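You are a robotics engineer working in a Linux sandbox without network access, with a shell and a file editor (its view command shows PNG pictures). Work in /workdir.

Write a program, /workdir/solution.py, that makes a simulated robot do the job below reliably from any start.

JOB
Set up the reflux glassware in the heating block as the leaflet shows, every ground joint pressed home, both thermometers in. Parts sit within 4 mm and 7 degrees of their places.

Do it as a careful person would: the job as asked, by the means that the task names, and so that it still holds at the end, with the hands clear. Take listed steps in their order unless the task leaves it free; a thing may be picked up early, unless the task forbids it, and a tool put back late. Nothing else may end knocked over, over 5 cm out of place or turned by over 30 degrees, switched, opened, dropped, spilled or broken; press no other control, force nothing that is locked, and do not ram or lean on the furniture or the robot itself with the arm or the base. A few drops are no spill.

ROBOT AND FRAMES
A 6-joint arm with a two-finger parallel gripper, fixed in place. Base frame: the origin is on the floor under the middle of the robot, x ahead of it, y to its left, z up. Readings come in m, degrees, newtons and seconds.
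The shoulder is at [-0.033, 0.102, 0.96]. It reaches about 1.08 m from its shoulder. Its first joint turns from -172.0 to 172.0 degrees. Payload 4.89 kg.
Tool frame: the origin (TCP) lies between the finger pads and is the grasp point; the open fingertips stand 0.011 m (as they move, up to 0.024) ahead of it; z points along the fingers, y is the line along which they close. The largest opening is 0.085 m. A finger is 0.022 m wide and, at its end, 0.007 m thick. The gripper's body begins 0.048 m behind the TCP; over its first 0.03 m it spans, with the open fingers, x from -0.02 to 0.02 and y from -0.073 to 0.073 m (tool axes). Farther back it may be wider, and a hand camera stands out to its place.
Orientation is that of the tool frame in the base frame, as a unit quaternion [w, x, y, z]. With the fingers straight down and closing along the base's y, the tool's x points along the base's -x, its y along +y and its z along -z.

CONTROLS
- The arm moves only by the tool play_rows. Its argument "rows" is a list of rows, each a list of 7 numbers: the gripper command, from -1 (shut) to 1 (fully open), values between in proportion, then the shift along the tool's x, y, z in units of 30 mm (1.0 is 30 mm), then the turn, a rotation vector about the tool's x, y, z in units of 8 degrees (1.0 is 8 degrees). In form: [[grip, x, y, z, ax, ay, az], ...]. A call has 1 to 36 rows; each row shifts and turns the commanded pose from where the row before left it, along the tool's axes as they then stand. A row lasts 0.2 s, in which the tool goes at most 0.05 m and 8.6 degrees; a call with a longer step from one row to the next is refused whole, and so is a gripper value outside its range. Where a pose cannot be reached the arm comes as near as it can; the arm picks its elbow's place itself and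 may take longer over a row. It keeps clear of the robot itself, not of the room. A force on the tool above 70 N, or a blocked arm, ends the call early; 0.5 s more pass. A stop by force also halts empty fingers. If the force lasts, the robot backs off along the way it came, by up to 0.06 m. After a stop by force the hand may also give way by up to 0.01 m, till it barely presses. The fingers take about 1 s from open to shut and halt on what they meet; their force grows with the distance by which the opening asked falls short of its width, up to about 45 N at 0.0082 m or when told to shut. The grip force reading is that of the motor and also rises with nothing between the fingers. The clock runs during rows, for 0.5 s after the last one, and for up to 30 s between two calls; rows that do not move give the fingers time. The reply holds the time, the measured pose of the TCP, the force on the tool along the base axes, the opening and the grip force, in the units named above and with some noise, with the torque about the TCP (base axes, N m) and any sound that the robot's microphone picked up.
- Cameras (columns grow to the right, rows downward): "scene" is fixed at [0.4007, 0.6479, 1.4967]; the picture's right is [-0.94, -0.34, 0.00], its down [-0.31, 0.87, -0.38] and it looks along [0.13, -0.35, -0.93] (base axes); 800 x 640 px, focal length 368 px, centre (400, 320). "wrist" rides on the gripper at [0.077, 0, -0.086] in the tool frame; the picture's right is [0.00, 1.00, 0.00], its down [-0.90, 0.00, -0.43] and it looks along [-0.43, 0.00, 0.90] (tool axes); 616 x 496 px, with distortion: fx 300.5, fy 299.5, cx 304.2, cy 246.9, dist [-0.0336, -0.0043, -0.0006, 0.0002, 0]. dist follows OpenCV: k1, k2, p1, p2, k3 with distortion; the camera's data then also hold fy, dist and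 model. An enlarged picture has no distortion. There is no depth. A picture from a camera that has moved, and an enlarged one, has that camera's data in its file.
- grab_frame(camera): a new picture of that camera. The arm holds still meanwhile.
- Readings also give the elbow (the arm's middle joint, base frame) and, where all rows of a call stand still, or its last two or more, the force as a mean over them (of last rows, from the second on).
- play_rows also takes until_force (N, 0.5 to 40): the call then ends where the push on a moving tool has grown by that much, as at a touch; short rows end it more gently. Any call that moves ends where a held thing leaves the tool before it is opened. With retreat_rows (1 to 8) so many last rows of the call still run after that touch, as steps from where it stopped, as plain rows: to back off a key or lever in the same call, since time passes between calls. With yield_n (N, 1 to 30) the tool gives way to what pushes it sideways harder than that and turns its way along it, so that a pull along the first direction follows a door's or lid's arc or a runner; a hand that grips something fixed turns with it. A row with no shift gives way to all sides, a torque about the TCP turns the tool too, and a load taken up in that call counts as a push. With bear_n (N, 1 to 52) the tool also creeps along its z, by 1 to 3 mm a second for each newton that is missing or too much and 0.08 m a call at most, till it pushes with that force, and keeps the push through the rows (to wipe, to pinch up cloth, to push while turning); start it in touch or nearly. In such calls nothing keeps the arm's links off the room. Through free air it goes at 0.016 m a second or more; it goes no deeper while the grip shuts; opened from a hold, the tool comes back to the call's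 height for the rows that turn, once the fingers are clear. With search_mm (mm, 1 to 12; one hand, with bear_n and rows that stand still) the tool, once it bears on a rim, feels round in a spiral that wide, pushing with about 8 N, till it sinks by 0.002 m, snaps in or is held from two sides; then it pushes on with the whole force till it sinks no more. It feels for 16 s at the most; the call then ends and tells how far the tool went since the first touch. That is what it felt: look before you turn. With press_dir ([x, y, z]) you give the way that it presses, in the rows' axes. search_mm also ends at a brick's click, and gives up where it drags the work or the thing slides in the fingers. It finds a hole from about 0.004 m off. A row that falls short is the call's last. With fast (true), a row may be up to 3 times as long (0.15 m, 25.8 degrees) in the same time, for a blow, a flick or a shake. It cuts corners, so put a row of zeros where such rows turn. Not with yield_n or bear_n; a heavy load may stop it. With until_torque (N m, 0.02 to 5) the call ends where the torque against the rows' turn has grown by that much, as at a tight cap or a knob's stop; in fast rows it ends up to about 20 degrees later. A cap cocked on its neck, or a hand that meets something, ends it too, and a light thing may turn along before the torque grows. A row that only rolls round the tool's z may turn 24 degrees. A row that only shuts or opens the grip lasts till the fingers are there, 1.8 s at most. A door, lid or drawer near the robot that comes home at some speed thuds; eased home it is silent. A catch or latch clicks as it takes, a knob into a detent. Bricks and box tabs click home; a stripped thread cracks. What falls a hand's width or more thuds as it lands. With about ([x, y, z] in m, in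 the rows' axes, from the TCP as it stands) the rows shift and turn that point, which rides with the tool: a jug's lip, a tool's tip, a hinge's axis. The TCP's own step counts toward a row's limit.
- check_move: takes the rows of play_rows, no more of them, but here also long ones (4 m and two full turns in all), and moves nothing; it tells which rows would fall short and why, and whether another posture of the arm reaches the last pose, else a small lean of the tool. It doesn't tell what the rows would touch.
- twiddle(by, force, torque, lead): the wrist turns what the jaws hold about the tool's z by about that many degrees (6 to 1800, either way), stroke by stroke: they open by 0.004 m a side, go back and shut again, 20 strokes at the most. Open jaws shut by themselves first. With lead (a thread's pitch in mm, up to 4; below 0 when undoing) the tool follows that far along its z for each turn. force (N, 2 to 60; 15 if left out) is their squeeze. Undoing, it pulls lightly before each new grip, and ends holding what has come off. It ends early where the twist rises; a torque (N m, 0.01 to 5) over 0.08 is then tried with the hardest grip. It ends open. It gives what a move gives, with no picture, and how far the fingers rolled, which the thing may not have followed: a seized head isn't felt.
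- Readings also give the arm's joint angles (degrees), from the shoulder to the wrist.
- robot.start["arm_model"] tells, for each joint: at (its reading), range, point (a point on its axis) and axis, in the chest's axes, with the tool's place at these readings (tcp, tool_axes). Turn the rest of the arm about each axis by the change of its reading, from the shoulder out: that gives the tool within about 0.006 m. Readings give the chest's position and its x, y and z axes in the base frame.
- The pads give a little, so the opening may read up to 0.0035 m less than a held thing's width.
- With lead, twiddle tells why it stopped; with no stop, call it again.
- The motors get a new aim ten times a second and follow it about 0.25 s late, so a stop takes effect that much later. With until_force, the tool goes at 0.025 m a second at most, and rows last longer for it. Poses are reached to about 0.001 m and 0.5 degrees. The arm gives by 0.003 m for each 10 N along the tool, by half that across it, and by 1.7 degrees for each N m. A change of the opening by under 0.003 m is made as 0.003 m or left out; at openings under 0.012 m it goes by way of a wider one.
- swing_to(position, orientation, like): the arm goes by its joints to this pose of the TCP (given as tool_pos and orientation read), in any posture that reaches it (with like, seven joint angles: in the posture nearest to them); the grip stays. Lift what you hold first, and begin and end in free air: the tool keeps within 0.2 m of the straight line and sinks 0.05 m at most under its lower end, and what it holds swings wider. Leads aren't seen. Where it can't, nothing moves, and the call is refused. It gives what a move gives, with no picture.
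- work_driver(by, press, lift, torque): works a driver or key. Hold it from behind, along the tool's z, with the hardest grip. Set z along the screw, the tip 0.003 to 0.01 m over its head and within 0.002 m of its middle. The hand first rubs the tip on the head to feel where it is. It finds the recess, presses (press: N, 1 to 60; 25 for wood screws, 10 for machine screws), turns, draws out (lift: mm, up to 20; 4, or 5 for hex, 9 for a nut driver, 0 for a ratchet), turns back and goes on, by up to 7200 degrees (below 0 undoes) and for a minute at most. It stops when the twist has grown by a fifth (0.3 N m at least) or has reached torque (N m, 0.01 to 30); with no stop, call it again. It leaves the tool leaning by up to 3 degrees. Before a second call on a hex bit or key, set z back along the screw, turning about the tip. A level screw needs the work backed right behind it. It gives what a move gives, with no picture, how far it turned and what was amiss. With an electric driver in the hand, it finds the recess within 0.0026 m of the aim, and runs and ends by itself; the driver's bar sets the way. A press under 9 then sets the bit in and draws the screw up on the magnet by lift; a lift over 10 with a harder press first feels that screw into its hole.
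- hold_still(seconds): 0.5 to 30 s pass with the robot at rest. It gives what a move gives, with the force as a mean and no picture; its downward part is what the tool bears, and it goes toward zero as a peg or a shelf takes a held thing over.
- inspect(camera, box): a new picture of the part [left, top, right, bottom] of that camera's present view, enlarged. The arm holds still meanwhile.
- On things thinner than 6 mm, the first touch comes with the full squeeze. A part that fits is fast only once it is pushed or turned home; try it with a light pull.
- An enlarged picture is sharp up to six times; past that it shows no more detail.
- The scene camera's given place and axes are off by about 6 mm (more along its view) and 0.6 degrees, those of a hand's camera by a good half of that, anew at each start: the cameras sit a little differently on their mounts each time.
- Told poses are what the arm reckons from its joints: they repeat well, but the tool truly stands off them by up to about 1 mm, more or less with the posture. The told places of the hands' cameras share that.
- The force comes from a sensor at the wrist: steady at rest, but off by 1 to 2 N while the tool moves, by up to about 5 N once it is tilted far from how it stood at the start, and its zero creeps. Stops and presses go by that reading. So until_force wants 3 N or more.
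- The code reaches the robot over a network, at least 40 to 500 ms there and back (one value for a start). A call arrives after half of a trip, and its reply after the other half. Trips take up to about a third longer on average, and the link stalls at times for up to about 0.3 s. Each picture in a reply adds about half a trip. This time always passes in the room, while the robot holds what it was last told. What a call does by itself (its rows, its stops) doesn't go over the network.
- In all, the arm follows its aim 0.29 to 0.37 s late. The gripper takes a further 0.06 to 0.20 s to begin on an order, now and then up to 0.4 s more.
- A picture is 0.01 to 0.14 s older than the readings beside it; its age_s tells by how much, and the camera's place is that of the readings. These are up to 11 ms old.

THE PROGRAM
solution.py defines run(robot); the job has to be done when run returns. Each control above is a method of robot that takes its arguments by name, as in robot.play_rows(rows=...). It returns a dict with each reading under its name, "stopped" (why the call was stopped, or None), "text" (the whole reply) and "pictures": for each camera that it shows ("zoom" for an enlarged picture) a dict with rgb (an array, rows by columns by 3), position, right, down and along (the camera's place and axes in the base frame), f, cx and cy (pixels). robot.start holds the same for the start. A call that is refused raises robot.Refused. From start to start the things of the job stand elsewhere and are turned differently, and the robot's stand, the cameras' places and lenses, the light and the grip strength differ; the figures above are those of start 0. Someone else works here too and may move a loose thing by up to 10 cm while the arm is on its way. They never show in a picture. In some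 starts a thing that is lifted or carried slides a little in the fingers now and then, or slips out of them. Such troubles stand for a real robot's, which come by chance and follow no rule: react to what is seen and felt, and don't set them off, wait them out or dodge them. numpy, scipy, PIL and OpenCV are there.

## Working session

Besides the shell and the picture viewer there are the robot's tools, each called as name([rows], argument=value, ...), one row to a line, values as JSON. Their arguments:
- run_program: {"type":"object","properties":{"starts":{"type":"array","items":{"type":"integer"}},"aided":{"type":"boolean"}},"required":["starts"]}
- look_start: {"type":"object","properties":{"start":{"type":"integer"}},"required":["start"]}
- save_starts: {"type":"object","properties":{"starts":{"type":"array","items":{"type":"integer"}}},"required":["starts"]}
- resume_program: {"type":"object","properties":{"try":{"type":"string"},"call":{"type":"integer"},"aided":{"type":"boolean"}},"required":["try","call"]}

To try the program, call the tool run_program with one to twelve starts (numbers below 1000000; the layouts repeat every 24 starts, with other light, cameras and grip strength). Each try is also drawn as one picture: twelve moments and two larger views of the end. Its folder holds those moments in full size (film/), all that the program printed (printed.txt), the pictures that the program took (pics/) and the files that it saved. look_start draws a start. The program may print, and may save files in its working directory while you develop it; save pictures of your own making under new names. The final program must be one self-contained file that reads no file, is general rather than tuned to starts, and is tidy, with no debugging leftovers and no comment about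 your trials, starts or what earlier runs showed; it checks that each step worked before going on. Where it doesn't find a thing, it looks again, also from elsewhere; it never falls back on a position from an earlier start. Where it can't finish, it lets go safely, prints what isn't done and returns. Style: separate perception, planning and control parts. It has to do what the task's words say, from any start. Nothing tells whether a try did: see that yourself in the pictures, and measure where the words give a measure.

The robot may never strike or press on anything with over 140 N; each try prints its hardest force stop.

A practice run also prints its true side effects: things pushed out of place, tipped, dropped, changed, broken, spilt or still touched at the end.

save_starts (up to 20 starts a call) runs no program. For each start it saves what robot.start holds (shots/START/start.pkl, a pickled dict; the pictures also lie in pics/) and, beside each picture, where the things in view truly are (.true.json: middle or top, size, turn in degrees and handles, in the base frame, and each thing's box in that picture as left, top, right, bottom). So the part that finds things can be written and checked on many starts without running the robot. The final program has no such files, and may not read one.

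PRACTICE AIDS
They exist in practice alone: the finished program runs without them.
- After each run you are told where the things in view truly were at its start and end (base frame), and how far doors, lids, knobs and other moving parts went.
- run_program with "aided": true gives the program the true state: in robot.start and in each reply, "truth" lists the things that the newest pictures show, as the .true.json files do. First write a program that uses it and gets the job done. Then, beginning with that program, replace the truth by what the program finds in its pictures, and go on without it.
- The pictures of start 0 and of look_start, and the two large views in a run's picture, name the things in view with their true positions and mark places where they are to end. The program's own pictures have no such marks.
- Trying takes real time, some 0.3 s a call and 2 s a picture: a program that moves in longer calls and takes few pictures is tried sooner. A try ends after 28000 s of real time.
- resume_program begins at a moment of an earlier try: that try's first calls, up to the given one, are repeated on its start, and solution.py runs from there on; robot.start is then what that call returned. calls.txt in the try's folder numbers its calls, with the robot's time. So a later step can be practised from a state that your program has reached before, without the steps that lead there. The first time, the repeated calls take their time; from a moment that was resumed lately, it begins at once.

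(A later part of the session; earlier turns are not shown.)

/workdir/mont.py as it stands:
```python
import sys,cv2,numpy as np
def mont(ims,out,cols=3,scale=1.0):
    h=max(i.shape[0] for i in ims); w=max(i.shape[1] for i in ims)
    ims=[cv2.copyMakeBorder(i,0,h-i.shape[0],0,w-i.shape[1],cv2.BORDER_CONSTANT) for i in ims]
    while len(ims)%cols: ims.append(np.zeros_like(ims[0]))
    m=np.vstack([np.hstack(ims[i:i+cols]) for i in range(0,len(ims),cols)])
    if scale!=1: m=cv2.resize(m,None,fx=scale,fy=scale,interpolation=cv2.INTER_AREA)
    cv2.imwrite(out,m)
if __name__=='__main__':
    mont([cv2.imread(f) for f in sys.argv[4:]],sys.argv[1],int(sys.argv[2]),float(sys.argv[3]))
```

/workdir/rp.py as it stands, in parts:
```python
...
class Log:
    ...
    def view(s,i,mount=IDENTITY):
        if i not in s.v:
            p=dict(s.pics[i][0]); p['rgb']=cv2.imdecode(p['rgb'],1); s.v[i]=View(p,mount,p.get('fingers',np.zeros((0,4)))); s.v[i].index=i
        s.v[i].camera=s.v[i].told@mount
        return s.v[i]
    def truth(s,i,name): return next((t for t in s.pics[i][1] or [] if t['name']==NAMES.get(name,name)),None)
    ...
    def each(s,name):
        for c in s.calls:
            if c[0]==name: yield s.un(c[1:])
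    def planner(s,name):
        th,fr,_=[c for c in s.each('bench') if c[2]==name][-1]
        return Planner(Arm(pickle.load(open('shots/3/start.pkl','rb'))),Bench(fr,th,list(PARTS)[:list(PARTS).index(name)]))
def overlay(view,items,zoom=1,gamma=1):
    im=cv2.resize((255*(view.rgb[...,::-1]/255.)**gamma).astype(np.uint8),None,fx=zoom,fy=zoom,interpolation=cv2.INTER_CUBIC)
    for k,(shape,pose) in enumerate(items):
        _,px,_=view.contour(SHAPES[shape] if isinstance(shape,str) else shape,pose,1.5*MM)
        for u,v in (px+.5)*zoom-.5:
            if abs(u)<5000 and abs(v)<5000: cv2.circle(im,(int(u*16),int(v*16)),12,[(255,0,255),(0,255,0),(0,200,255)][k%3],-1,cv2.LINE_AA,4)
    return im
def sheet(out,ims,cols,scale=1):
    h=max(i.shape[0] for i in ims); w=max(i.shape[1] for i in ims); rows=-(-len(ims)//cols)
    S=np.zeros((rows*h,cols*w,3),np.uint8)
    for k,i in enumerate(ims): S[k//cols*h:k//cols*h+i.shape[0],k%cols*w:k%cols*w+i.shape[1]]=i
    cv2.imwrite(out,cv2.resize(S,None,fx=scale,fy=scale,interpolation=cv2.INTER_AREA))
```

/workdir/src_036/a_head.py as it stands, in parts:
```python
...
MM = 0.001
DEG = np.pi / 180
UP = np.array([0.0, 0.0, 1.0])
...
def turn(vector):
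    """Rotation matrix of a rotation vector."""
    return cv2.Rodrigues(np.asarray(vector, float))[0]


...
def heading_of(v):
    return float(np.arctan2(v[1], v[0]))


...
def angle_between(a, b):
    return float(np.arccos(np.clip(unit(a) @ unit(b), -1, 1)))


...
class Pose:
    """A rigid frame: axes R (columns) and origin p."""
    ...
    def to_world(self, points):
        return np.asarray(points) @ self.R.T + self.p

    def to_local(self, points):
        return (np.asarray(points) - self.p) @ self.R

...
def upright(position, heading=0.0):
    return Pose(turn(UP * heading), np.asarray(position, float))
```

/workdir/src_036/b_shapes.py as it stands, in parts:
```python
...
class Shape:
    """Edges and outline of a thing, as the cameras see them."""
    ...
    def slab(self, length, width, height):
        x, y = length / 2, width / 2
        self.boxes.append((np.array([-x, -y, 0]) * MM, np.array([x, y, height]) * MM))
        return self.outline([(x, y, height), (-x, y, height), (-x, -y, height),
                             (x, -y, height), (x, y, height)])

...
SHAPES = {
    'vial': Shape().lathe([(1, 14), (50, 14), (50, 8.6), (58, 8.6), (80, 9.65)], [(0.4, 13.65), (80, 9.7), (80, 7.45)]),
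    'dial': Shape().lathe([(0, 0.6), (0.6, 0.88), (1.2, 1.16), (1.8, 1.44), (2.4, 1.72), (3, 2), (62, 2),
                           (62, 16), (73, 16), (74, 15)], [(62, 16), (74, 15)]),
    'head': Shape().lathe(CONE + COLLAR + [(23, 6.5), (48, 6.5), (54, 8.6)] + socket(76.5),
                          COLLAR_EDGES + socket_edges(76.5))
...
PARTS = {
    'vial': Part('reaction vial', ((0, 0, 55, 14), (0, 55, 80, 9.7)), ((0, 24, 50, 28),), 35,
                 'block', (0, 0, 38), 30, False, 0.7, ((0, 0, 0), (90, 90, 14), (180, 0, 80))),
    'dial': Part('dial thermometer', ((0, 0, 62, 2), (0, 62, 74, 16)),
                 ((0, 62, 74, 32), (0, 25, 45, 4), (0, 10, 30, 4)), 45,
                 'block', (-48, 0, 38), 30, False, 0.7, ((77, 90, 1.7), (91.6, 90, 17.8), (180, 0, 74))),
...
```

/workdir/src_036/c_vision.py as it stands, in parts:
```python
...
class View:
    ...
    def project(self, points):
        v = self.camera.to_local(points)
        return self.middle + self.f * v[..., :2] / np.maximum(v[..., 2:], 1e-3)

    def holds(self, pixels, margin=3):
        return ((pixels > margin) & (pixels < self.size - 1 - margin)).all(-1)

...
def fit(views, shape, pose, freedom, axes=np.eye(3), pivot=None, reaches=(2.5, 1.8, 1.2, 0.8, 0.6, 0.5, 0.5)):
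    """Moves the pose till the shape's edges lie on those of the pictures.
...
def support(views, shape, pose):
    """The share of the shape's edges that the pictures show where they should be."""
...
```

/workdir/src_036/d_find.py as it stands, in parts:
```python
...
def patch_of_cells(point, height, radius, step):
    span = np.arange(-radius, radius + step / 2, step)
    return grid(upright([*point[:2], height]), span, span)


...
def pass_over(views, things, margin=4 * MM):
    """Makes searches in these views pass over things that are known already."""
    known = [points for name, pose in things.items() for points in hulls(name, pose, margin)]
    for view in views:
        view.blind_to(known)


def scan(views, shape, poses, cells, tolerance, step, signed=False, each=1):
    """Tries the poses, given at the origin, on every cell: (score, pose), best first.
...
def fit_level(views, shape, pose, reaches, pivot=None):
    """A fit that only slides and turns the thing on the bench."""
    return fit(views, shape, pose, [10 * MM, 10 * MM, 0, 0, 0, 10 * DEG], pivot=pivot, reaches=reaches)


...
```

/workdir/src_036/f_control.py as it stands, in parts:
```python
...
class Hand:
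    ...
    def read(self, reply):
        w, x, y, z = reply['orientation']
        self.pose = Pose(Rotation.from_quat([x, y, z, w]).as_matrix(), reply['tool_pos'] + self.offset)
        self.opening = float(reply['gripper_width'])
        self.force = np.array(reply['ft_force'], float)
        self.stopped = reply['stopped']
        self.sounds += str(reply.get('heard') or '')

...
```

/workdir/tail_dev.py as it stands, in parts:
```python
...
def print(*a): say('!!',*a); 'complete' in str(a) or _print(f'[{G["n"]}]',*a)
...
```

```bash
cd /workdir && cat runs/040_start22/verbose.txt | cut -c1-200 | head -150; ls runs/040_start22
```

```text
[ 16 p8  ]    find_block_and_leaflet ['leaflet', 'block'] 5.6s
[ 16 p8  ]    place_block err [-2.6 -0.8  0.1] tilt 0.0/0 yaw -125.7/-126.0 0.0s
[ 22 p11 ]    calibrate [-0.5  2.7 -2.4] [-0.1  0.1 -0.2] z 0.7396 err [-0.3 -0.1 -0.4] tilt 0.0/0 yaw -125.3/-126.0 0.96 0.93 0.95 0.8s
[ 22 p11 ]    place_block err [-0.3 -0.1 -0.4] tilt 0.0/0 yaw -125.3/-126.0 0.0s
[ 22 p11 ]    find_in_rack condenser 0.31 0.1s
[ 22 p11 ]    find_in_rack condenser 0.29 0.1s
[ 22 p11 ]    find_in_rack condenser 0.20 0.1s
[ 22 p11 ]    find_in_rack stem 0.22 0.1s
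[ 22 p11 ]    find_in_rack stem 0.91 0.1s
[ 22 p11 ]    find_in_rack stem 0.10 0.1s
[ 22 p11 ]    find_racks {'low rack': array([604.8, 559.9, 739.6]), 'high rack': array([858.7, 228.8, 739.6])} 4.0s
[ 22 p11 ]    find_in_rack condenser 0.31 0.1s
[ 22 p11 ]    find_in_rack stem 0.91 0.1s
[ 35 p17 ]    calibrate [ 0.3  2.2 -2.8] [-0.2 -0.1 -0. ] z 0.7400 err [-0.3 -0.1  0.1] tilt 0.0/0 yaw -125.5/-126.0 0.95 0.96 0.95 0.96 0.95 0.96 1.4s
[ 35 p17 ]    place_block err [-0.3 -0.1  0.1] tilt 0.0/0 yaw -125.5/-126.0 0.0s
[ 35 p17 ]    find_in_rack condenser 0.32 0.1s
[ 35 p17 ]    find_in_rack stem 0.91 0.1s
[ 35 p17 ]    unknown_spots 5 0.1s
[ 45 p22 ]    find_on_bench vial 0.94 0.50 0.47 0.42 err [-0.1  0.2  0.1] tilt 0.0/0 2.6s
[ 45 p22 ]    find_on_bench dial 1.05 0.71 0.52 0.45 err [ 0.2  0.5 -0.2] tilt 91.6/92 4.2s
[ 45 p22 ]    find_on_bench head 1.01 0.43 0.40 0.40 err [ 0.2 -0.5  0.6] tilt 90.0/90 yaw 46.1/46.0 7.3s
[ 45 p22 ]    find_on_bench adapter 0.97 0.49 0.42 err [-0.2  0.2  0.2] tilt 90.0/90 0.8s
[ 45 p22 ]    find_on_bench tube 0.90 0.70 0.61 0.38 err [0.4 0.1 0.6] tilt 90.0/90 3.1s
[ 45 p22 ] == vial clock 108 cpu 39 rss 340
[ 47 p23 ]    find_on_bench vial 0.90 0.43 0.25 0.21 err [-0.2  0.2  0.1] tilt 0.0/0 0.3s
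[ 49 p24 ]    refine vial 0.93 err [-0.2  0.2  0.1] tilt 0.0/0 0.2s
[ 49 p24 ]    grasp_to_mount vial cost 0.0 lean 0 open 14 4.0s
[ 53 p25 ]    still_there vial True 0.99 0.1s
[ 55 p25 ]    close_on [-0.4 -0.5 -0.4] w 27.6 F [-0.5  0.6  0.1] 0.0s
[ 59 p26 ]    place_block err [-0.2 -0.   0.1] tilt 0.0/0 yaw -125.5/-126.0 0.0s
[ 59 p26 ]    regard_carrier vial 0.93 0.94 0.2s
[ 61 p28 ]    find_in_hand vial d [ 0.1 -0.3  0.2] [-0.3 -0.1  0. ] prior err [ 0.2 -0.4 -0.1] tilt 0.2/0 post err [ 0.1 -0.2  0. ] tilt 0.2/0 0.7s
[ 66 p28 ]    move touch(4) to seat [0.1 0.1 0.4] F [-0.4  0.1  0.1] w 27.6 0.0s
[ 75 p32 ]    place_block err [-0.2 -0.1  0.1] tilt 0.0/0 yaw -125.5/-126.0 0.0s
[ 75 p32 ]    find_stack lean [-0.1 -0.1] yaw 0.0 vial err [0.1 0.1 0.1] tilt 0.1/0 0.4s
[ 75 p32 ]    find_in_seat vial 1.02 proud -0.0 err [0.1 0.1 0.1] tilt 0.1/0 0.1s
[ 75 p32 ] == dial clock 197 cpu 50 rss 344
[ 77 p33 ]    find_on_bench dial 0.96 0.60 0.40 0.39 err [ 0.2  0.3 -0.2] tilt 91.6/92 0.3s
[ 79 p34 ]    refine dial 1.03 err [ 0.2  0.2 -0.1] tilt 91.6/92 0.2s
[ 79 p34 ]    grasp_to_mount dial cost 1.9 lean 55 open 14 1.1s
[ 82 p35 ]    still_there dial True 1.13 0.1s
[ 84 p35 ]    close_on [ 0.1  0.2 -0.7] w 31.6 F [-0.7  0.4  0.1] 0.0s
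[ 87 p36 ]    place_block err [-0.3 -0.2  0.1] tilt 0.0/0 yaw -125.5/-126.0 0.0s
[ 87 p36 ]    regard_carrier dial 0.65 0.66 0.2s
[ 89 p38 ]    find_in_hand dial d [-0.2 -0.1  0.1] [ 0.1  0.1 -0.1] prior err [-0.6 -0.6  0.3] tilt 0.1/1 post err [-0.5 -0.5  0.4] tilt 0.3/1 1.2s
[ 95 p38 ]    move touch(4) to seat [-0.9 -0.3  0.2] F [0.1 0.4 1.3] w 31.6 0.0s
[104 p42 ]    place_block err [-0.3 -0.1  0.1] tilt 0.0/0 yaw -125.5/-126.0 0.0s
[104 p42 ]    find_stack lean [ 0.1 -0.2] yaw 0.0 vial err [-0.1  0.   0. ] tilt 0.2/0 0.4s
[104 p42 ]    find_in_seat dial 1.07 proud 0.2 err [ 1.6 -0.   0.1] tilt 0.0/1 0.1s
[104 p42 ] == head clock 258 cpu 57 rss 375
[106 p43 ]    find_on_bench head 1.04 0.38 0.33 0.30 err [-0.  -0.6  0.6] tilt 90.0/90 yaw 45.9/46.0 0.6s
[108 p44 ]    refine head 1.22 err [ 0.1 -0.6  0.6] tilt 90.0/90 yaw 45.9/46.0 0.2s
[108 p44 ]    grasp_to_mount head cost 1.4 lean 45 open 14 1.2s
[111 p45 ]    still_there head True 1.10 0.2s
[113 p45 ]    close_on [ 0.2 -0.4 -0.9] w 19.2 F [-0.4  0.8  0.1] 0.0s
[116 p46 ]    find_stack lean [0.1 0. ] yaw 0.0 vial err [ 0.1 -0.1 -0.1] tilt 0.1/0 0.1s
[116 p46 ]    regard_carrier head 0.70 0.72 0.2s
[118 p48 ]    find_in_hand head d [-0.5 -0.1 -0.1] [ 0.1  0.1 -0.1] prior err [-0.4  0.1  0.9] tilt 0.2/1 yaw -145.7/-146.0 post err [-0.1  0.3  0.8] tilt 0.3/1 yaw -145.2/-146.0 2.2s
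[124 p48 ]    move touch(4) to seat [ 0.8 -0.3  1.7] F [-0.3  1.4  1.1] w 19.2 0.0s
[125 p48 ]    heard snap
[126 p48 ]    move touch(17) to seat [ 1.  -0.1  0.4] F [-1.1  1.8  1. ] w 19.2 0.0s
[135 p52 ]    place_block err [-0.3 -0.3  0.1] tilt 0.0/0 yaw -125.5/-126.0 0.0s
[135 p52 ]    find_stack lean [-0.2 -0.1] yaw -20.5 head err [-0.  -0.2 -0. ] tilt 0.2/0 yaw -146.0/-146.0 0.8s
[135 p52 ]    find_in_seat head 1.51 proud -0.1 err [-0.  -0.2 -0. ] tilt 0.2/0 yaw -146.0/-146.0 0.1s
[139 p52 ]    close_on [-0.1  0.1  0.3] w 18.0 F [-0.2 -0.4  0. ] 0.0s
[142 p52 ]    turn_stack 20.5 True 0.5s
[147 p54 ]    place_block err [-0.2 -0.2  0.1] tilt 0.0/0 yaw -125.5/-126.0 0.0s
[147 p54 ]    find_stack lean [-0.1 -0.1] yaw -0.3 head err [ 0.  -0.3  0.2] tilt 0.2/0 yaw -125.8/-126.0 0.5s
[147 p54 ] == adapter clock 356 cpu 68 rss 389
[149 p55 ]    find_on_bench adapter 1.07 0.49 0.49 err [-0.1 -0.   0.2] tilt 90.0/90 0.3s
[151 p56 ]    refine adapter 1.17 err [-0.1 -0.1  0.2] tilt 90.0/90 0.1s
[151 p56 ]    grasp_to_mount adapter cost 3.6 lean 38 open 7 1.5s
[154 p57 ]    still_there adapter True 1.25 0.1s
[156 p57 ]    close_on [-0.1  0.3  0.7] w 22.1 F [-0.1  1.6  0.3] 0.0s
[159 p58 ]    find_stack lean [-0.3  0.2] yaw 0.5 head err [-0.1 -0.   0.4] tilt 0.4/0 yaw -125.0/-126.0 0.3s
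[159 p58 ]    regard_carrier adapter 0.61 0.62 0.4s
[161 p60 ]    find_in_hand adapter d [-0.   0.4 -0. ] [-0. -0.  0.] prior err [-0.2  0.   0. ] tilt 0.3/0 post err [-0.4  0.3  0. ] tilt 0.3/0 0.5s
[169 p60 ]    move touch(4) to seat [-0.  -0.4  1.6] F [-1.  -1.7  0.3] w 22.1 0.0s
[170 p60 ]    heard snap
[171 p60 ]    move touch(17) to seat [0.6 0.6 0.8] F [-1.7 -1.2 -1.3] w 22.1 0.0s
[180 p64 ]    place_block err [-0.4 -0.1  0.1] tilt 0.0/0 yaw -125.5/-126.0 0.0s
[180 p64 ]    find_stack lean [-0.  -0.1] yaw -0.7 adapter err [-0.1 -0.2 -0. ] tilt 0.1/0 1.2s
[180 p64 ]    find_in_seat adapter 1.30 proud 0.1 err [-0.1 -0.2 -0. ] tilt 0.1/0 0.1s
[180 p64 ] == stem clock 424 cpu 76 rss 389
[184 p66 ]    refine stem 1.02 err [-0.4  0.4 -0.3] tilt 1.5/2 0.1s
[184 p66 ]    grasp_to_mount stem cost 0.0 lean 0 open 14 2.3s
[187 p67 ]    still_there stem True 1.05 0.1s
[189 p67 ]    close_on [0.1 0.2 0.2] w 13.7 F [-0.2 -0.1  0.1] 0.0s
[193 p68 ]    find_stack lean [0.  0.1] yaw -0.1 adapter err [ 0.1 -0.6 -0. ] tilt 0.1/0 0.5s
[193 p68 ]    regard_carrier stem 0.66 0.68 0.5s
[195 p70 ]    find_in_hand stem d [-0.8 -0.1  0.1] [ 0.2 -0.3  0. ] prior err [-0.3 -0.5 -1. ] tilt 0.2/0 post err [-0.2 -0.2 -1. ] tilt 0.3/0 2.0s
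[202 p70 ]    move touch(4) to seat [ 0.2 -1.  -0.9] F [-0.5  0.   0.4] w 13.7 0.0s
[211 p74 ]    place_block err [-0.3 -0.1  0.2] tilt 0.0/0 yaw -125.5/-126.0 0.0s
[211 p74 ]    find_stack lean [-0.2  0. ] yaw -0.0 stem err [-0.1 -0.1 -0.1] tilt 0.2/0 2.6s
[211 p74 ]    find_in_seat stem 0.94 proud -0.1 err [-0.1 -0.1 -0.1] tilt 0.2/0 0.1s
[211 p74 ] == condenser clock 504 cpu 88 rss 391
[215 p76 ]    refine condenser 0.07 err [ 66.3 -20.8   0.4] tilt 1.3/0 0.1s
[217 p77 ]    unknown_spots 1 0.1s
[221 p79 ]    find_on_bench condenser 0.36 0.22 0.17 0.15 err [ 13.4  18.7 -13.3] tilt 180.0/0 2.0s
[223 p80 ]    unknown_spots 1 0.1s
[227 p82 ]    find_on_bench condenser 0.13 0.09 0.04 err [-63.4  90.3 -57.9] tilt 90.0/0 0.8s
[243 p90 ]    unknown_spots 5 0.5s
[263 p100]    find_on_bench condenser 0.71 0.60 0.46 0.28 err [-174.8   36.1  -57.9] tilt 90.0/0 2.3s
[265 p101]    find_on_bench condenser  0.1s
[267 p102]    find_on_bench condenser 0.10 0.09 0.05 err [-31.   17.6 -57.9] tilt 90.0/0 0.3s
[267 p102] !! Setback with the air condenser: it was not found.
[283 p110]    find_block_and_leaflet ['leaflet', 'block'] 7.5s
[283 p110]    place_block err [-0.2 -0.5  0.1] tilt 0.0/0 yaw -125.6/-126.0 0.0s
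[289 p113]    calibrate [ 0.7  1.8 -3.5] [-0.3 -0.1 -0.1] z 0.7405 err [-0.1 -0.3  0.7] tilt 0.0/0 yaw -125.4/-126.0 0.78 0.74 0.72 0.7s
[289 p113]    place_block err [-0.1 -0.3  0.7] tilt 0.0/0 yaw -125.4/-126.0 0.0s
[289 p113]    find_in_rack condenser 1.36 0.2s
[289 p113]    find_in_rack condenser 0.15 0.2s
[289 p113]    find_in_rack condenser 0.10 0.1s
[289 p113]    find_in_rack stem 0.09 0.2s
[289 p113]    find_in_rack stem 0.33 0.1s
[289 p113]    find_in_rack stem 0.03 0.1s
[289 p113]    find_racks {'low rack': array([604.8, 559.7, 740.5]), 'high rack': array([856.6, 222.1, 740.5])} 5.4s
[289 p113]    find_in_rack condenser 1.36 0.2s
[302 p119]    calibrate [ 0.7  1.7 -2.8] [-0.3 -0.1 -0. ] z 0.7400 err [-0.2 -0.2  0.1] tilt 0.0/0 yaw -125.5/-126.0 0.78 0.71 0.81 0.73 0.75 0.71 1.4s
[302 p119]    place_block err [-0.2 -0.2  0.1] tilt 0.0/0 yaw -125.5/-126.0 0.0s
[302 p119]    find_in_rack condenser 1.36 0.2s
[302 p119]    unknown_spots 6 0.1s
[315 p125]    find_on_bench tube 0.89 0.69 0.42 0.38 err [ 0.9 -0.5  0.6] tilt 90.0/90 3.0s
[319 p127]    place_block err [-0.1 -0.   0.1] tilt 0.0/0 yaw -125.6/-126.0 0.0s
[319 p127]    find_stack lean [-0.3  0. ] yaw 0.6 stem err [-0.1  0.  -0.2] tilt 0.3/0 1.2s
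[319 p127] == condenser clock 786 cpu 144 rss 475
[323 p129]    refine condenser 1.26 err [-0.1 -0.1  0.4] tilt 0.1/0 0.1s
[323 p129]    grasp_to_mount condenser cost 0.0 lean 0 open 14 3.8s
[326 p130]    still_there condenser True 1.43 0.2s
[328 p130]    close_on [ 0.5  0.1 -0.4] w 25.6 F [-0.2  0.   0.3] 0.0s
[331 p131]    find_stack lean [-0.6 -0.3] yaw 1.0 stem err [-0.8  0.2 -0.1] tilt 0.7/0 0.4s
[331 p131]    regard_carrier condenser 0.66 0.73 0.5s
[333 p133]    find_in_hand condenser d [-0.  -0.1  0.1] [ 0.1  0.  -0. ] prior err [ 0.4 -0.2  0.1] tilt 0.5/1 post err [ 0.3 -0.   0.1] tilt 0.7/1 1.6s
[339 p133]    move touch(4) to seat [-0.3  0.1  1.4] F [-0.8 -0.2  0.9] w 25.6 0.0s
[340 p133]    heard snap
[349 p137]    place_block err [-0.3 -0.2  0.1] tilt 0.0/0 yaw -125.6/-126.0 0.0s
[349 p137]    find_stack lean [-0.4 -1.8] yaw -1.4 condenser err [-0.4 -0.   0.3] tilt 1.9/2 3.6s
[349 p137]    find_in_seat condenser 0.97 proud 0.1 err [-0.4 -0.   0.3] tilt 1.9/2 0.1s
[349 p137] == tube clock 857 cpu 158 rss 475
[351 p138]    find_on_bench tube 0.91 0.67 err [ 0.2 -0.2  0.6] tilt 90.0/90 0.3s
[353 p139]    refine tube 1.12 err [ 0.3 -0.3  0.6] tilt 90.0/90 0.2s
[353 p139]    grasp_to_mount tube None 1.4s
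[353 p139]    relaying tube None 3.0s
[353 p139] !! Setback with the drying tube: it cannot be gripped as it lies.
[355 p140] !! Not done: the drying tube is not mounted.
[355 p140] !! snaps 3 END mounted 6 clock 879 cpu 165 rss 480
calls.txt
film
film.png
log.pkl
pics
printed.txt
solution.py
verbose.txt
```

```bash
cd /workdir && cat runs/040_start44/verbose.txt | cut -c1-200 | head -100; cat e17.py; nproc
```

```text
[ 16 p8  ]    find_block_and_leaflet ['leaflet', 'block'] 4.7s
[ 16 p8  ]    place_block err [ 1.8 -2.1  0.2] tilt 0.0/0 yaw 70.0/70.0 0.0s
[ 22 p11 ]    calibrate [ 0.2 -1.7  0.5] [-0.1 -0.2  0.3] z 0.7397 err [ 0.9 -1.1 -0.2] tilt 0.0/0 yaw 69.7/70.0 0.92 0.92 0.92 0.7s
[ 22 p11 ]    place_block err [ 0.9 -1.1 -0.2] tilt 0.0/0 yaw 69.7/70.0 0.0s
[ 22 p11 ]    find_in_rack condenser 1.46 0.1s
[ 22 p11 ]    find_in_rack condenser 0.60 0.1s
[ 22 p11 ]    find_in_rack condenser 0.39 0.1s
[ 22 p11 ]    find_in_rack stem 0.86 0.1s
[ 22 p11 ]    find_in_rack stem 0.39 0.1s
[ 22 p11 ]    find_in_rack stem 0.07 0.1s
[ 22 p11 ]    find_racks {'low rack': array([439.8, 799.3, 739.7]), 'high rack': array([785.3, 399.8, 739.7])} 4.9s
[ 22 p11 ]    find_in_rack condenser 1.46 0.1s
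[ 22 p11 ]    find_in_rack stem 0.86 0.1s
[ 35 p17 ]    calibrate [-0.  -1.1  0.8] [-0.1 -0.2 -0. ] z 0.7393 err [ 0.8 -0.9 -0.5] tilt 0.0/0 yaw 70.1/70.0 0.95 0.94 0.94 0.91 0.95 0.94 1.3s
[ 35 p17 ]    place_block err [ 0.8 -0.9 -0.5] tilt 0.0/0 yaw 70.1/70.0 0.0s
[ 35 p17 ]    find_in_rack condenser 1.54 0.1s
[ 35 p17 ]    find_in_rack stem 0.98 0.1s
[ 35 p17 ]    unknown_spots 5 0.1s
[ 45 p22 ]    find_on_bench vial 0.95 0.95 0.57 0.53 err [-0.1 -0.1 -0.5] tilt 0.0/0 3.0s
[ 45 p22 ]    find_on_bench dial 0.40 0.39 0.37 0.36 err [-406.    18.3  -17.5] tilt 77.0/44 4.7s
[ 45 p22 ]    find_on_bench head 0.89 0.42 0.40 0.40 err [ 0.5 -1.1  0. ] tilt 90.0/90 yaw -179.6/-180.0 6.7s
[ 45 p22 ]    find_on_bench adapter 1.00 0.66 0.47 err [ 0.3 -0.7 -0.4] tilt 90.0/90 0.7s
[ 45 p22 ]    find_on_bench tube 0.85 0.65 0.61 0.30 err [ 0.2 -1.1  0. ] tilt 90.0/90 2.2s
[ 45 p22 ]    unknown_spots 1 0.1s
[ 49 p24 ]    find_on_bench dial 0.43 0.35 0.23 0.23 err [  6.9 -13.1 -17.5] tilt 77.0/44 0.6s
[ 49 p24 ] == vial clock 130 cpu 40 rss 339
[ 51 p25 ]    find_on_bench vial 0.97 0.58 0.41 0.35 err [ 0.1 -0.1 -0.5] tilt 0.0/0 0.3s
[ 53 p26 ]    refine vial 0.97 err [ 0.2 -0.1 -0.5] tilt 0.0/0 0.2s
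[ 53 p26 ]    grasp_to_mount vial cost 0.0 lean 0 open 14 4.1s
[ 56 p27 ]    still_there vial True 0.91 0.1s
[ 58 p27 ]    close_on [ 0.3  0.2 -0.4] w 28.0 F [0.6 0.  0.4] 0.0s
[ 61 p28 ]    place_block err [ 0.7 -0.7 -0.5] tilt 0.0/0 yaw 70.1/70.0 0.0s
[ 61 p28 ]    regard_carrier vial 0.91 0.91 0.2s
[ 63 p30 ]    find_in_hand vial d [0.4 0.1 0.2] [-0.2 -0.1  0. ] prior err [ 0.4 -1.  -0.3] tilt 0.2/0 post err [ 0.5 -0.7 -0.1] tilt 0.3/0 0.8s
[ 70 p30 ]    move touch(4) to seat [-0.1 -0.   0.3] F [0.3 0.1 0.1] w 28.0 0.0s
[ 79 p34 ]    place_block err [ 1.  -0.9 -0.5] tilt 0.0/0 yaw 70.0/70.0 0.0s
[ 79 p34 ]    find_stack lean [0.2 0.1] yaw -0.0 vial err [ 0.1 -1.2 -0.7] tilt 0.2/0 0.4s
[ 79 p34 ]    find_in_seat vial 0.96 proud -0.0 err [ 0.1 -1.2 -0.7] tilt 0.2/0 0.1s
[ 79 p34 ] == dial clock 192 cpu 50 rss 352
[ 95 p42 ]    unknown_spots 3 0.5s
[107 p48 ]    find_on_bench dial 0.50 0.38 0.37 0.34 err [ 11.8 -20.5 -17.5] tilt 77.0/44 3.2s
[109 p49 ]    find_on_bench dial 0.33 0.31 0.29 0.28 err [ -8.5  -8.2 -17.5] tilt 77.0/44 0.4s
[109 p49 ] !! Setback with the dial thermometer: it was not found.
[125 p57 ]    find_block_and_leaflet ['leaflet', 'block'] 7.4s
[125 p57 ]    place_block err [ 1.3 -1.5 -0.6] tilt 0.0/0 yaw 70.1/70.0 0.0s
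[131 p60 ]    calibrate [ 0.1 -1.2  1.2] [-0.  -0.2  0.1] z 0.7390 err [ 0.9 -1.1 -0.9] tilt 0.0/0 yaw 69.9/70.0 0.88 0.87 0.88 0.7s
[131 p60 ]    place_block err [ 0.9 -1.1 -0.9] tilt 0.0/0 yaw 69.9/70.0 0.0s
[131 p60 ]    find_in_rack condenser 1.29 0.1s
[131 p60 ]    find_in_rack condenser 0.24 0.2s
[131 p60 ]    find_in_rack condenser 0.17 0.2s
[131 p60 ]    find_in_rack stem 1.03 0.2s
[131 p60 ]    find_in_rack stem 0.10 0.1s
[131 p60 ]    find_in_rack stem 0.11 0.1s
[131 p60 ]    find_racks {'low rack': array([439.6, 798.8, 739. ]), 'high rack': array([773.6, 400.1, 739. ])} 5.6s
[131 p60 ]    find_in_rack condenser 1.29 0.1s
[131 p60 ]    find_in_rack stem 1.03 0.1s
[144 p66 ]    calibrate [ 0.  -1.3  0.8] [-0.1 -0.2  0. ] z 0.7394 err [ 0.8 -0.9 -0.5] tilt 0.0/0 yaw 70.0/70.0 0.80 0.91 0.88 0.89 0.87 0.91 1.4s
[144 p66 ]    place_block err [ 0.8 -0.9 -0.5] tilt 0.0/0 yaw 70.0/70.0 0.0s
[144 p66 ]    find_in_rack condenser 1.31 0.1s
[144 p66 ]    find_in_rack stem 1.03 0.2s
[144 p66 ]    unknown_spots 5 0.1s
[154 p71 ]    find_on_bench dial 0.46 0.46 0.45 0.45 err [ 35.9 -67.6 -10.7] tilt 91.6/44 4.1s
[154 p71 ]    find_on_bench head 0.85 0.41 0.40 0.40 err [ 0.4 -1.3  0. ] tilt 90.0/90 yaw -179.8/-180.0 6.1s
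[154 p71 ]    find_on_bench adapter 1.00 0.66 0.54 err [ 0.4 -0.8 -0.4] tilt 90.0/90 0.6s
[154 p71 ]    find_on_bench tube 0.94 0.69 0.65 0.64 err [ 0.3 -1.1  0. ] tilt 90.0/90 2.0s
[154 p71 ]    unknown_spots 2 0.1s
[162 p75 ]    find_on_bench dial 0.39 0.38 0.35 0.35 err [ 32.1 -63.2   9.6] tilt 180.0/44 3.8s
[166 p77 ]    place_block err [ 0.7 -0.9 -0.4] tilt 0.0/0 yaw 70.0/70.0 0.0s
[166 p77 ]    find_stack lean [-0.1 -0. ] yaw 0.0 vial err [ 0.  -1.2 -0.5] tilt 0.1/0 0.1s
[166 p77 ] == dial clock 430 cpu 110 rss 459
[183 p85 ]    unknown_spots 3 0.5s
[195 p91 ]    find_on_bench dial 0.53 0.48 0.47 0.41 err [-58.6  36.2 -10.7] tilt 91.6/44 5.6s
[197 p92 ]    find_on_bench dial  0.1s
[199 p93 ]    find_on_bench dial  0.1s
[201 p94 ]    find_on_bench dial 0.34 0.34 0.32 0.30 err [ 30.6 -57.9 -10.7] tilt 91.6/44 0.4s
[201 p94 ] !! Setback with the dial thermometer: it was not found.
[203 p95 ] !! Not done: the dial thermometer is not mounted; the two-necked head is not mounted; the thermometer adapter is not mounted; the stem thermometer is not mounted; the air condenser is not m
[203 p95 ] !! snaps 0 END mounted 1 clock 524 cpu 127 rss 479
import glob,json,sys,cv2,numpy as np
def near(run,point,n,maxd=0.33,skip=0):
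    out=[]
    for f in sorted(glob.glob(f'runs/{run}/pics/*zoom.json')):
        c=json.load(open(f)); c=c.get('camera',c)
        v=np.array([c['right'],c['down'],c['along']])@(np.array(point)-c['position'])
        u=np.array([c['cx'],c['cy']])+c['f']*v[:2]/v[2]
        if 0<v[2]<maxd and 120<u[0]<500 and 100<u[1]<400: out.append(f)
    return [cv2.putText(cv2.resize(cv2.imread(f[:-4]+'png'),(500,403)),f.split('/')[-1][:4],(5,20),0,0.6,(0,255,255),2) for f in out[skip:skip+n]]
if __name__=='__main__':
    a=near('037_start20',[0.818,0.434,0.767],3); b=near('038_start22',[0.583,0.518,0.75],3)
    cv2.imwrite('v_20.png',np.vstack([np.hstack(a),np.hstack(b)]))
2
```

```bash
cd /workdir && cat > e18.py <<'EOF'
exec(open('rp.py').read())
L=Log('040_start22')
a,k,r=list(L.each('find_in_rack'))[8]
views,name,rack=a
print(name,r[0],r[1].p,rack.p)
t=None
for i in range(8):
    t=L.truth(i,'condenser') or t
print(t)
ims=[]
for v in views:
    px=v.project(np.array(t['centre']))
    print(v.index,px,v.camera.p)
    if v.holds(px,-150): ims.append(overlay(v,[('low rack',rack),('condenser',upright([*t['centre'][:2],0.7537]))]))
sheet('o.png',ims,2)
EOF
python e18.py
```

```text
condenser 0.31566473081570784 [0.61 0.56 0.75] [0.6  0.56 0.74]
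{'name': 'air condenser', 'centre': [0.554, 0.582, 0.811], 'size': [0.026, 0.026, 0.115], 'yaw': -24.0, 'tilt': 0, 'foot_top_z': [0.754, 0.869]}
0 [158.19 971.02] [0.22 0.77 1.18]
1 [408.8  540.39] [0.43 0.55 1.18]
2 [687.35 136.83] [0.5  0.38 1.18]
3 [  365.51 -1278.41] [0.75 0.22 1.18]
4 [-484.    427.72] [0.92 0.28 1.18]
5 [-40.09 257.1 ] [0.74 0.47 1.18]
6 [246.15 517.21] [0.56 0.68 1.18]
7 [681.36 874.61] [0.33 0.89 1.18]
```

View /workdir/o.png

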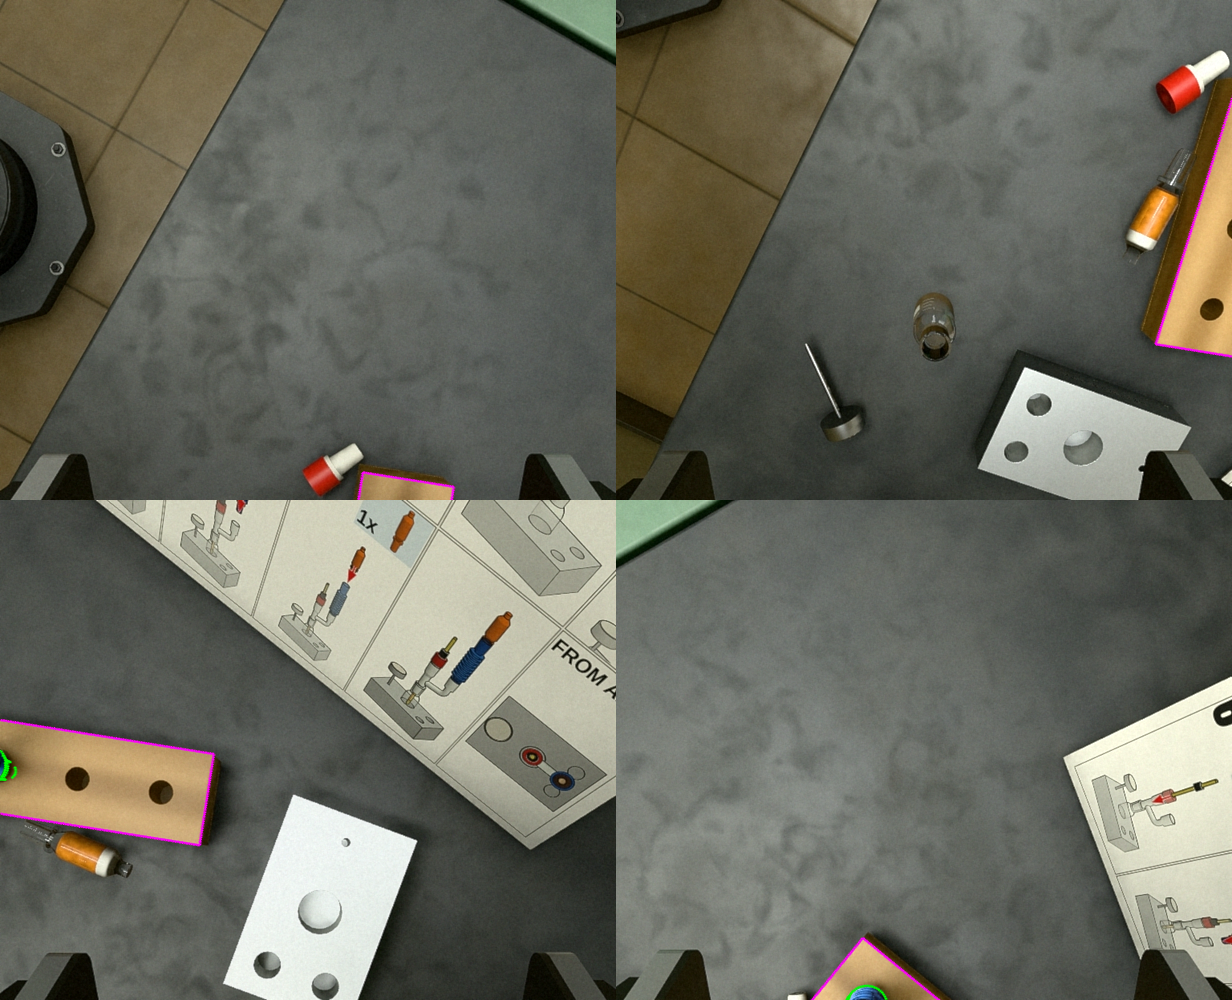

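View /workdir/v_20.png

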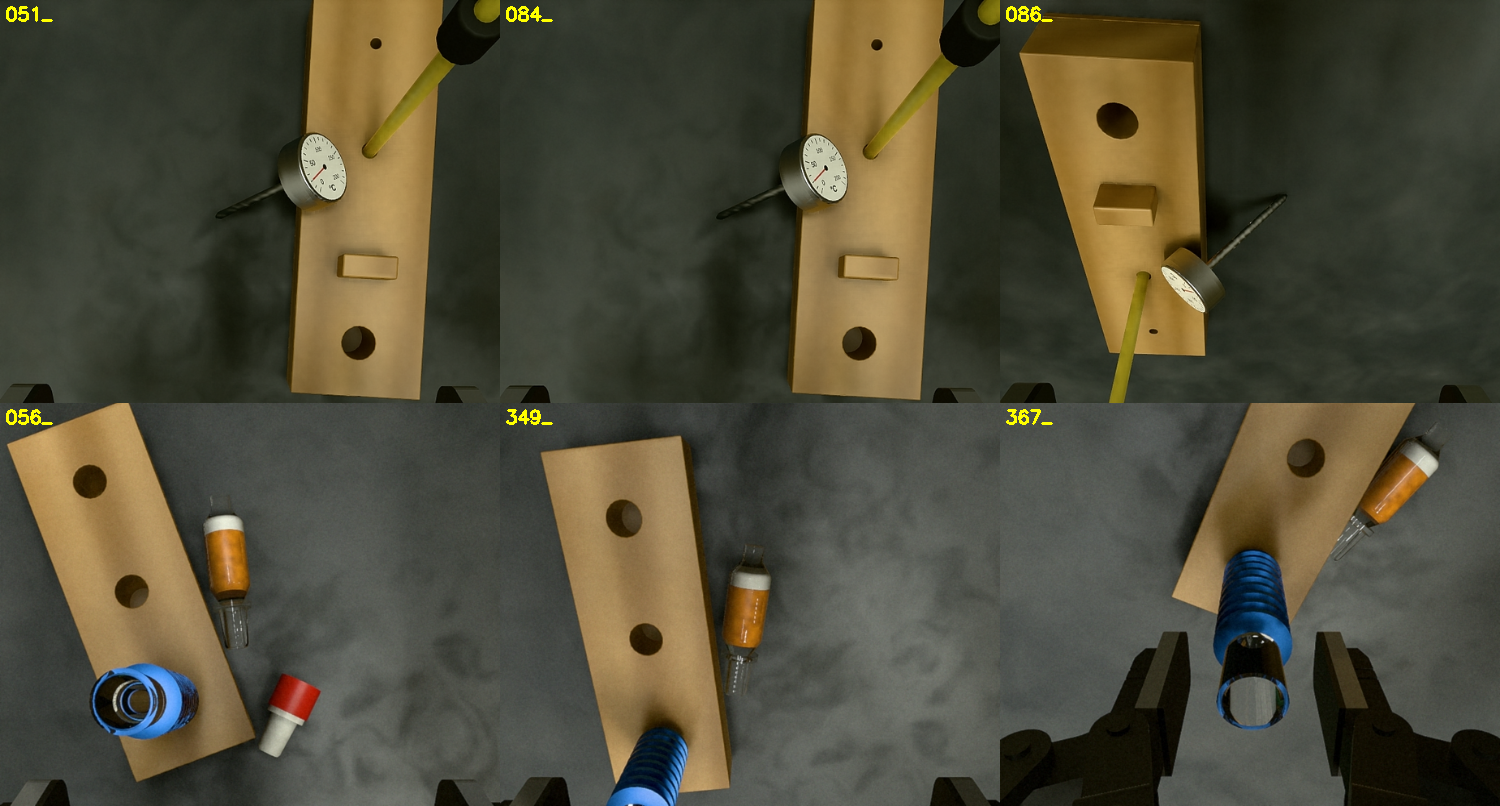

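```bash
cd /workdir && cat > e19.py <<'EOF'
exec(open('rp.py').read())
L=Log('040_start44')
seen={}
for i in range(len(L.pics)):
    for t in L.pics[i][1] or []: seen.setdefault(t['name'],t)
for t in seen.values(): print(t)
P=L.planner('dial')
for n,p in P.bench.things.items(): print(n,p.p/MM,heading_of(p.R[:,0])/DEG)
print(P.bench.frame.p)
EOF
python e19.py; ls shots
```

```text
{'name': 'heating block', 'centre': [0.617, 0.649, 0.759], 'size': [0.13, 0.085, 0.038], 'yaw': 70.0, 'tilt': 0, 'foot_top_z': [0.74, 0.778]}
{'name': 'reaction vial', 'centre': [0.517, 0.444, 0.78], 'size': [0.028, 0.028, 0.08], 'yaw': 110.0, 'tilt': 0, 'foot_top_z': [0.74, 0.82]}
{'name': 'stem thermometer', 'centre': [0.798, 0.383, 0.831], 'size': [0.014, 0.014, 0.175], 'yaw': -48.0, 'tilt': 2, 'foot_top_z': [0.744, 0.919]}
{'name': 'dial thermometer', 'centre': [0.818, 0.434, 0.767], 'size': [0.032, 0.032, 0.074], 'yaw': -107.0, 'tilt': 44, 'foot_top_z': [0.728, 0.806]}
{'name': 'two-necked head', 'centre': [0.629, 0.373, 0.749], 'size': [0.062, 0.019, 0.082], 'yaw': -180.0, 'tilt': 90, 'foot_top_z': [0.74, 0.759]}
{'name': 'thermometer adapter', 'centre': [0.499, 0.866, 0.751], 'size': [0.022, 0.022, 0.04], 'yaw': 51.0, 'tilt': 90, 'foot_top_z': [0.74, 0.762]}
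{'name': 'air condenser', 'centre': [0.404, 0.841, 0.811], 'size': [0.026, 0.026, 0.115], 'yaw': -50.0, 'tilt': 0, 'foot_top_z': [0.754, 0.869]}
{'name': 'drying tube', 'centre': [0.368, 0.738, 0.75], 'size': [0.021, 0.021, 0.078], 'yaw': -154.0, 'tilt': 90, 'foot_top_z': [0.74, 0.761]}
{'name': 'glassware stand', 'centre': [0.44, 0.799, 0.757], 'size': [0.17, 0.06, 0.034], 'yaw': -50.0, 'tilt': 0, 'foot_top_z': [0.74, 0.774]}
{'name': 'leaflet', 'centre': [0.812, 0.81, 0.873], 'size': [0.42, 0.193, 0.265], 'yaw': -40.0, 'tilt': 0, 'foot_top_z': [0.74, 1.005]}
vial [617.35 648.38 747.39] 69.98524945528177
leaflet [814.51 811.63 739.42] -39.98933779455806
block [616.93 648.66 739.42] 69.98486778476081
low rack [439.6  798.59 739.42] 130.05331657953909
high rack [773.22 400.44 739.42] 132.01981297644338
condenser [405.91 841.28 753.12] -0.002280677238693817
stem [796.14 384.64 742.42] 0.0023301505805519694
head [649.82 331.1  748.92] -179.76463627007624
adapter [511.19 881.38 750.52] -38.96545176970447
tube [402.98 754.35 749.92] -64.51871898091409
[0.49 0.37 0.74]
0
1
10
11
2
20
22
3
4
44
46
5
6
7
8
9
```

```bash
cd /workdir && cat > e20.py <<'EOF'
exec(open('rp.py').read())
L=Log('040_start44')
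P=L.planner('dial'); rack=P.bench.things['high rack']
mount=[r for a,k,r in L.each('calibrate')][-1][0]
c=np.array([0.818,0.434,0.767])
ims=[];V=[]
for i in range(len(L.pics)):
    v=L.view(i,mount)
    if v.holds(v.project(c),60) and np.linalg.norm(v.camera.p-c)<0.36:
        V.append(v)
print([v.index for v in V])
best=[]
for h in range(0,360,4):
    for t in (40,44,48):
        R=turn(UP*h*DEG)@turn([0,t*DEG,0]); p=Pose(R,c-R[:,2]*0.037+[0.0005,-0.001,0])
        best.append((support(V,SHAPES['dial'],p),h,t,p))
best.sort(key=lambda e:-e[0]); print([b[:3] for b in best[:4]])
p=fit(V,SHAPES['dial'],best[0][3],[3*MM]*3+[3*DEG]*3,pivot=PARTS['dial'].middle)
print(p.p/MM,heading_of(p.axis)/DEG,angle_between(p.axis,UP)/DEG,[round(support([v],SHAPES['dial'],p),2) for v in V])
print('head in rack frame',rack.to_local(p.to_world([[0,0,0],[0,0,.062],[0,0,.074]]))/MM, 'stem',rack.to_local(P.bench.things['stem'].p)/MM)
pickle.dump((p.R,p.p),open('dial44.pkl','wb'))
sheet('o.png',[overlay(v,[('dial',p),('high rack',rack)]) for v in V[:9]],3,0.85)
EOF
python e20.py
```

```text
[17, 22, 23, 46, 47, 48, 67, 73, 74, 89, 90, 93]
[(0.6430971913226873, 240, 44), (0.5577935739749328, 236, 44), (0.5274841625023564, 244, 44), (0.5059646565747394, 240, 48)]
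[830.37 455.67 739.87] -119.47612292244791 44.26252121668557 [0.73, 0.76, 0.76, 0.75, 0.67, 0.77, 0.76, 0.79, 0.69, 0.73, 0.78, 0.75]
head in rack frame [[  2.77 -79.43   0.46]
 [-10.96 -38.4   44.86]
 [-13.62 -30.45  53.45]] stem [-27.08  -6.45   3.  ]
```

View /workdir/o.png

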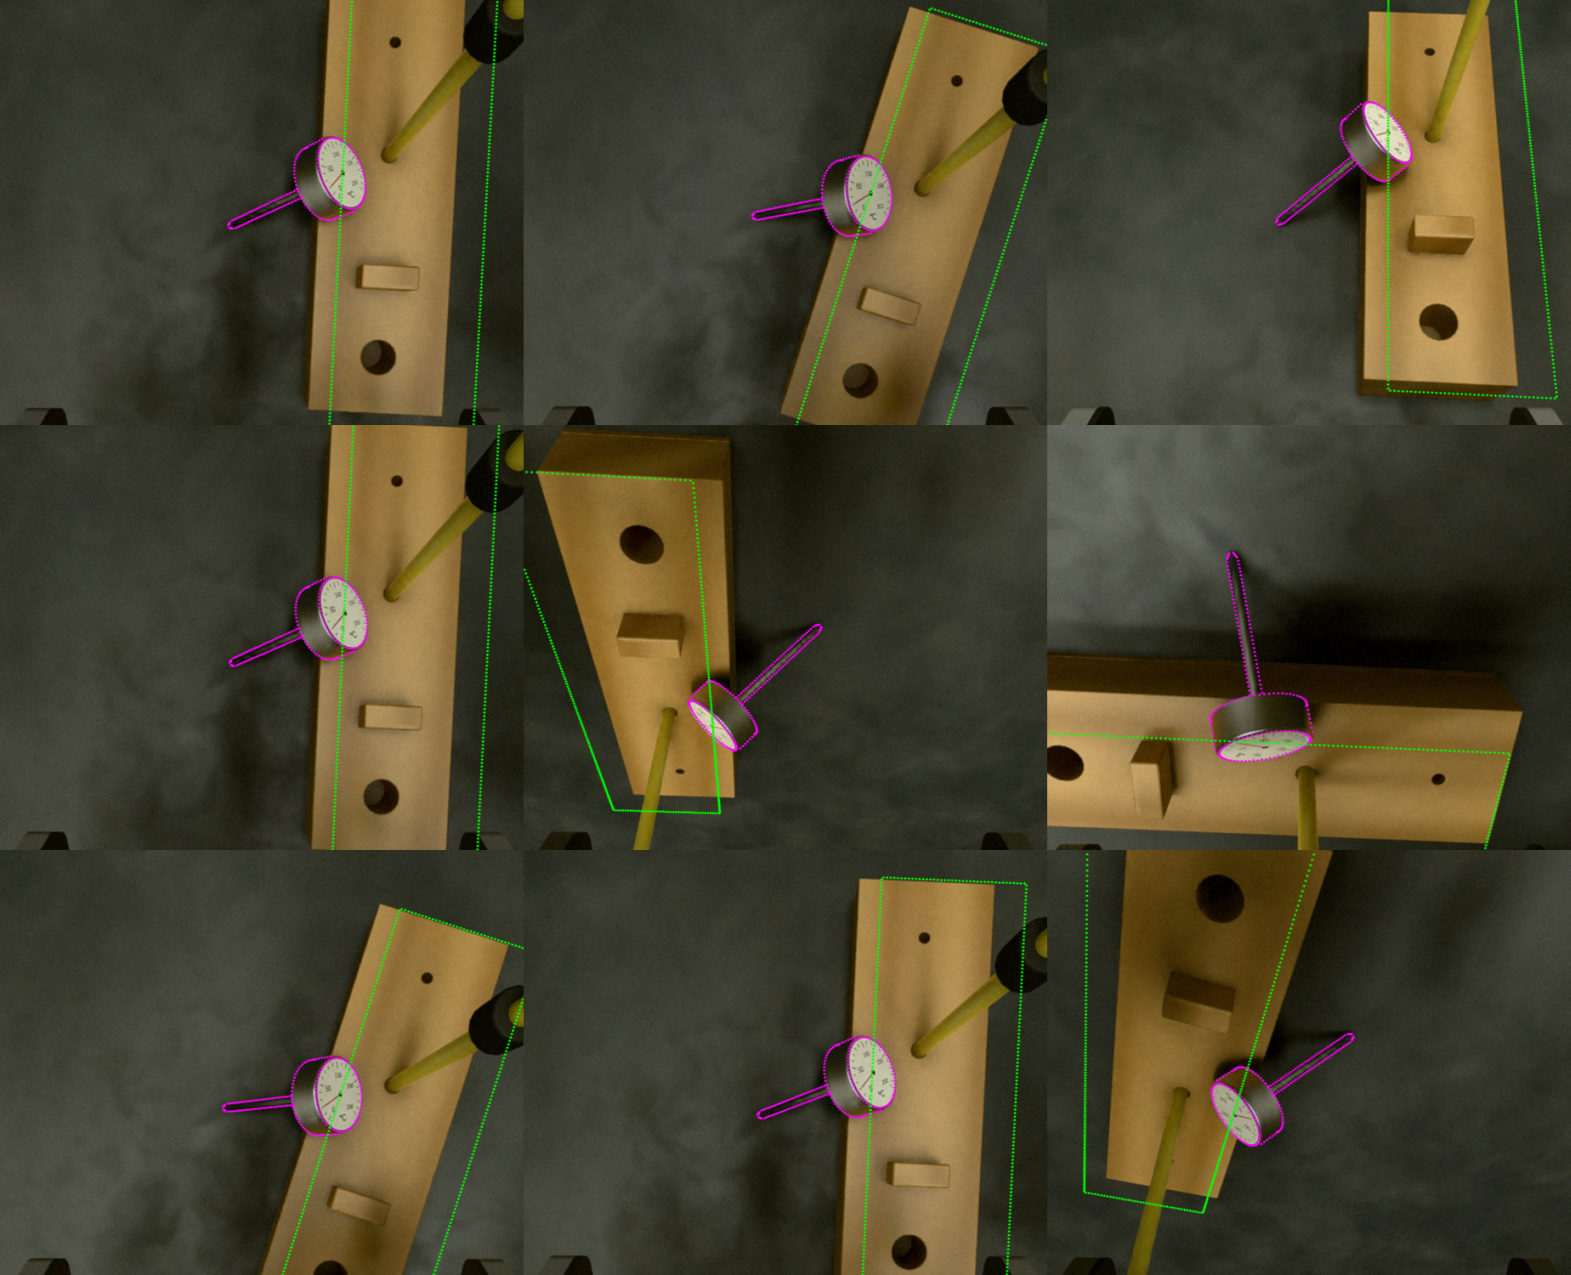

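```bash
cd /workdir && cat > e21.py <<'EOF'
exec(open('rp.py').read())
def measure(run,name,last=-1):
    L=Log(run)
    th,fr,_=list(L.each('bench'))[last]
    rack=th[name]
    mount=[r for a,k,r in L.each('calibrate')][-1][0]
    c=rack.p+UP*0.03
    V=[]
    for i in range(len(L.pics)):
        v=L.view(i,mount)
        if v.holds(v.project(c),0) and np.linalg.norm(v.camera.p-c)<0.5 and i<75: V.append(v)
    V=V[:14]
    out=[]
    for Ln in (180,190,200):
      for W in (50,55,60):
        for H in (30,34,38,42,50):
            s=Shape().slab(Ln,W,H)
            pass_over(V,{})
            p=scan(V,s,[upright([0,0,0],heading_of(rack.R[:,0]))],patch_of_cells(rack.p,rack.p[2],0.024,0.002),2*MM,8*MM)[0][1]
            p=fit_level(V,s,p,(3,2,1.2))
            out.append((round(support(V,s,p),2),Ln,W,H,p))
    out.sort(key=lambda e:-e[0])
    print(run,len(V),[o[:4] for o in out[:5]],rack.to_local(out[0][4].p)/MM, 'stem', out[0][4].to_local(th['stem'].p)/MM)
    return V,out[0]
if __name__=='__main__':
    V,o=measure('040_start44','high rack')
    sheet('o.png',[overlay(v,[(Shape().slab(*o[1:4]),o[4])]) for v in V[:9]],3,0.7)
    measure('040_start22','high rack',0)
EOF
python e21.py
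```

```text
040_start44 14 [(0.83, 190, 60, 34), (0.73, 180, 60, 34), (0.73, 200, 60, 34), (0.71, 190, 60, 30), (0.69, 190, 60, 38)] [-7.55 -7.47 -0.  ] stem [-19.53   1.04   3.  ]
040_start22 14 [(0.8, 190, 60, 34), (0.73, 180, 60, 34), (0.73, 200, 60, 34), (0.56, 180, 60, 38), (0.56, 190, 60, 38)] [ 0.84 -2.24 -0.  ] stem [-19.92  -0.38   3.  ]
```

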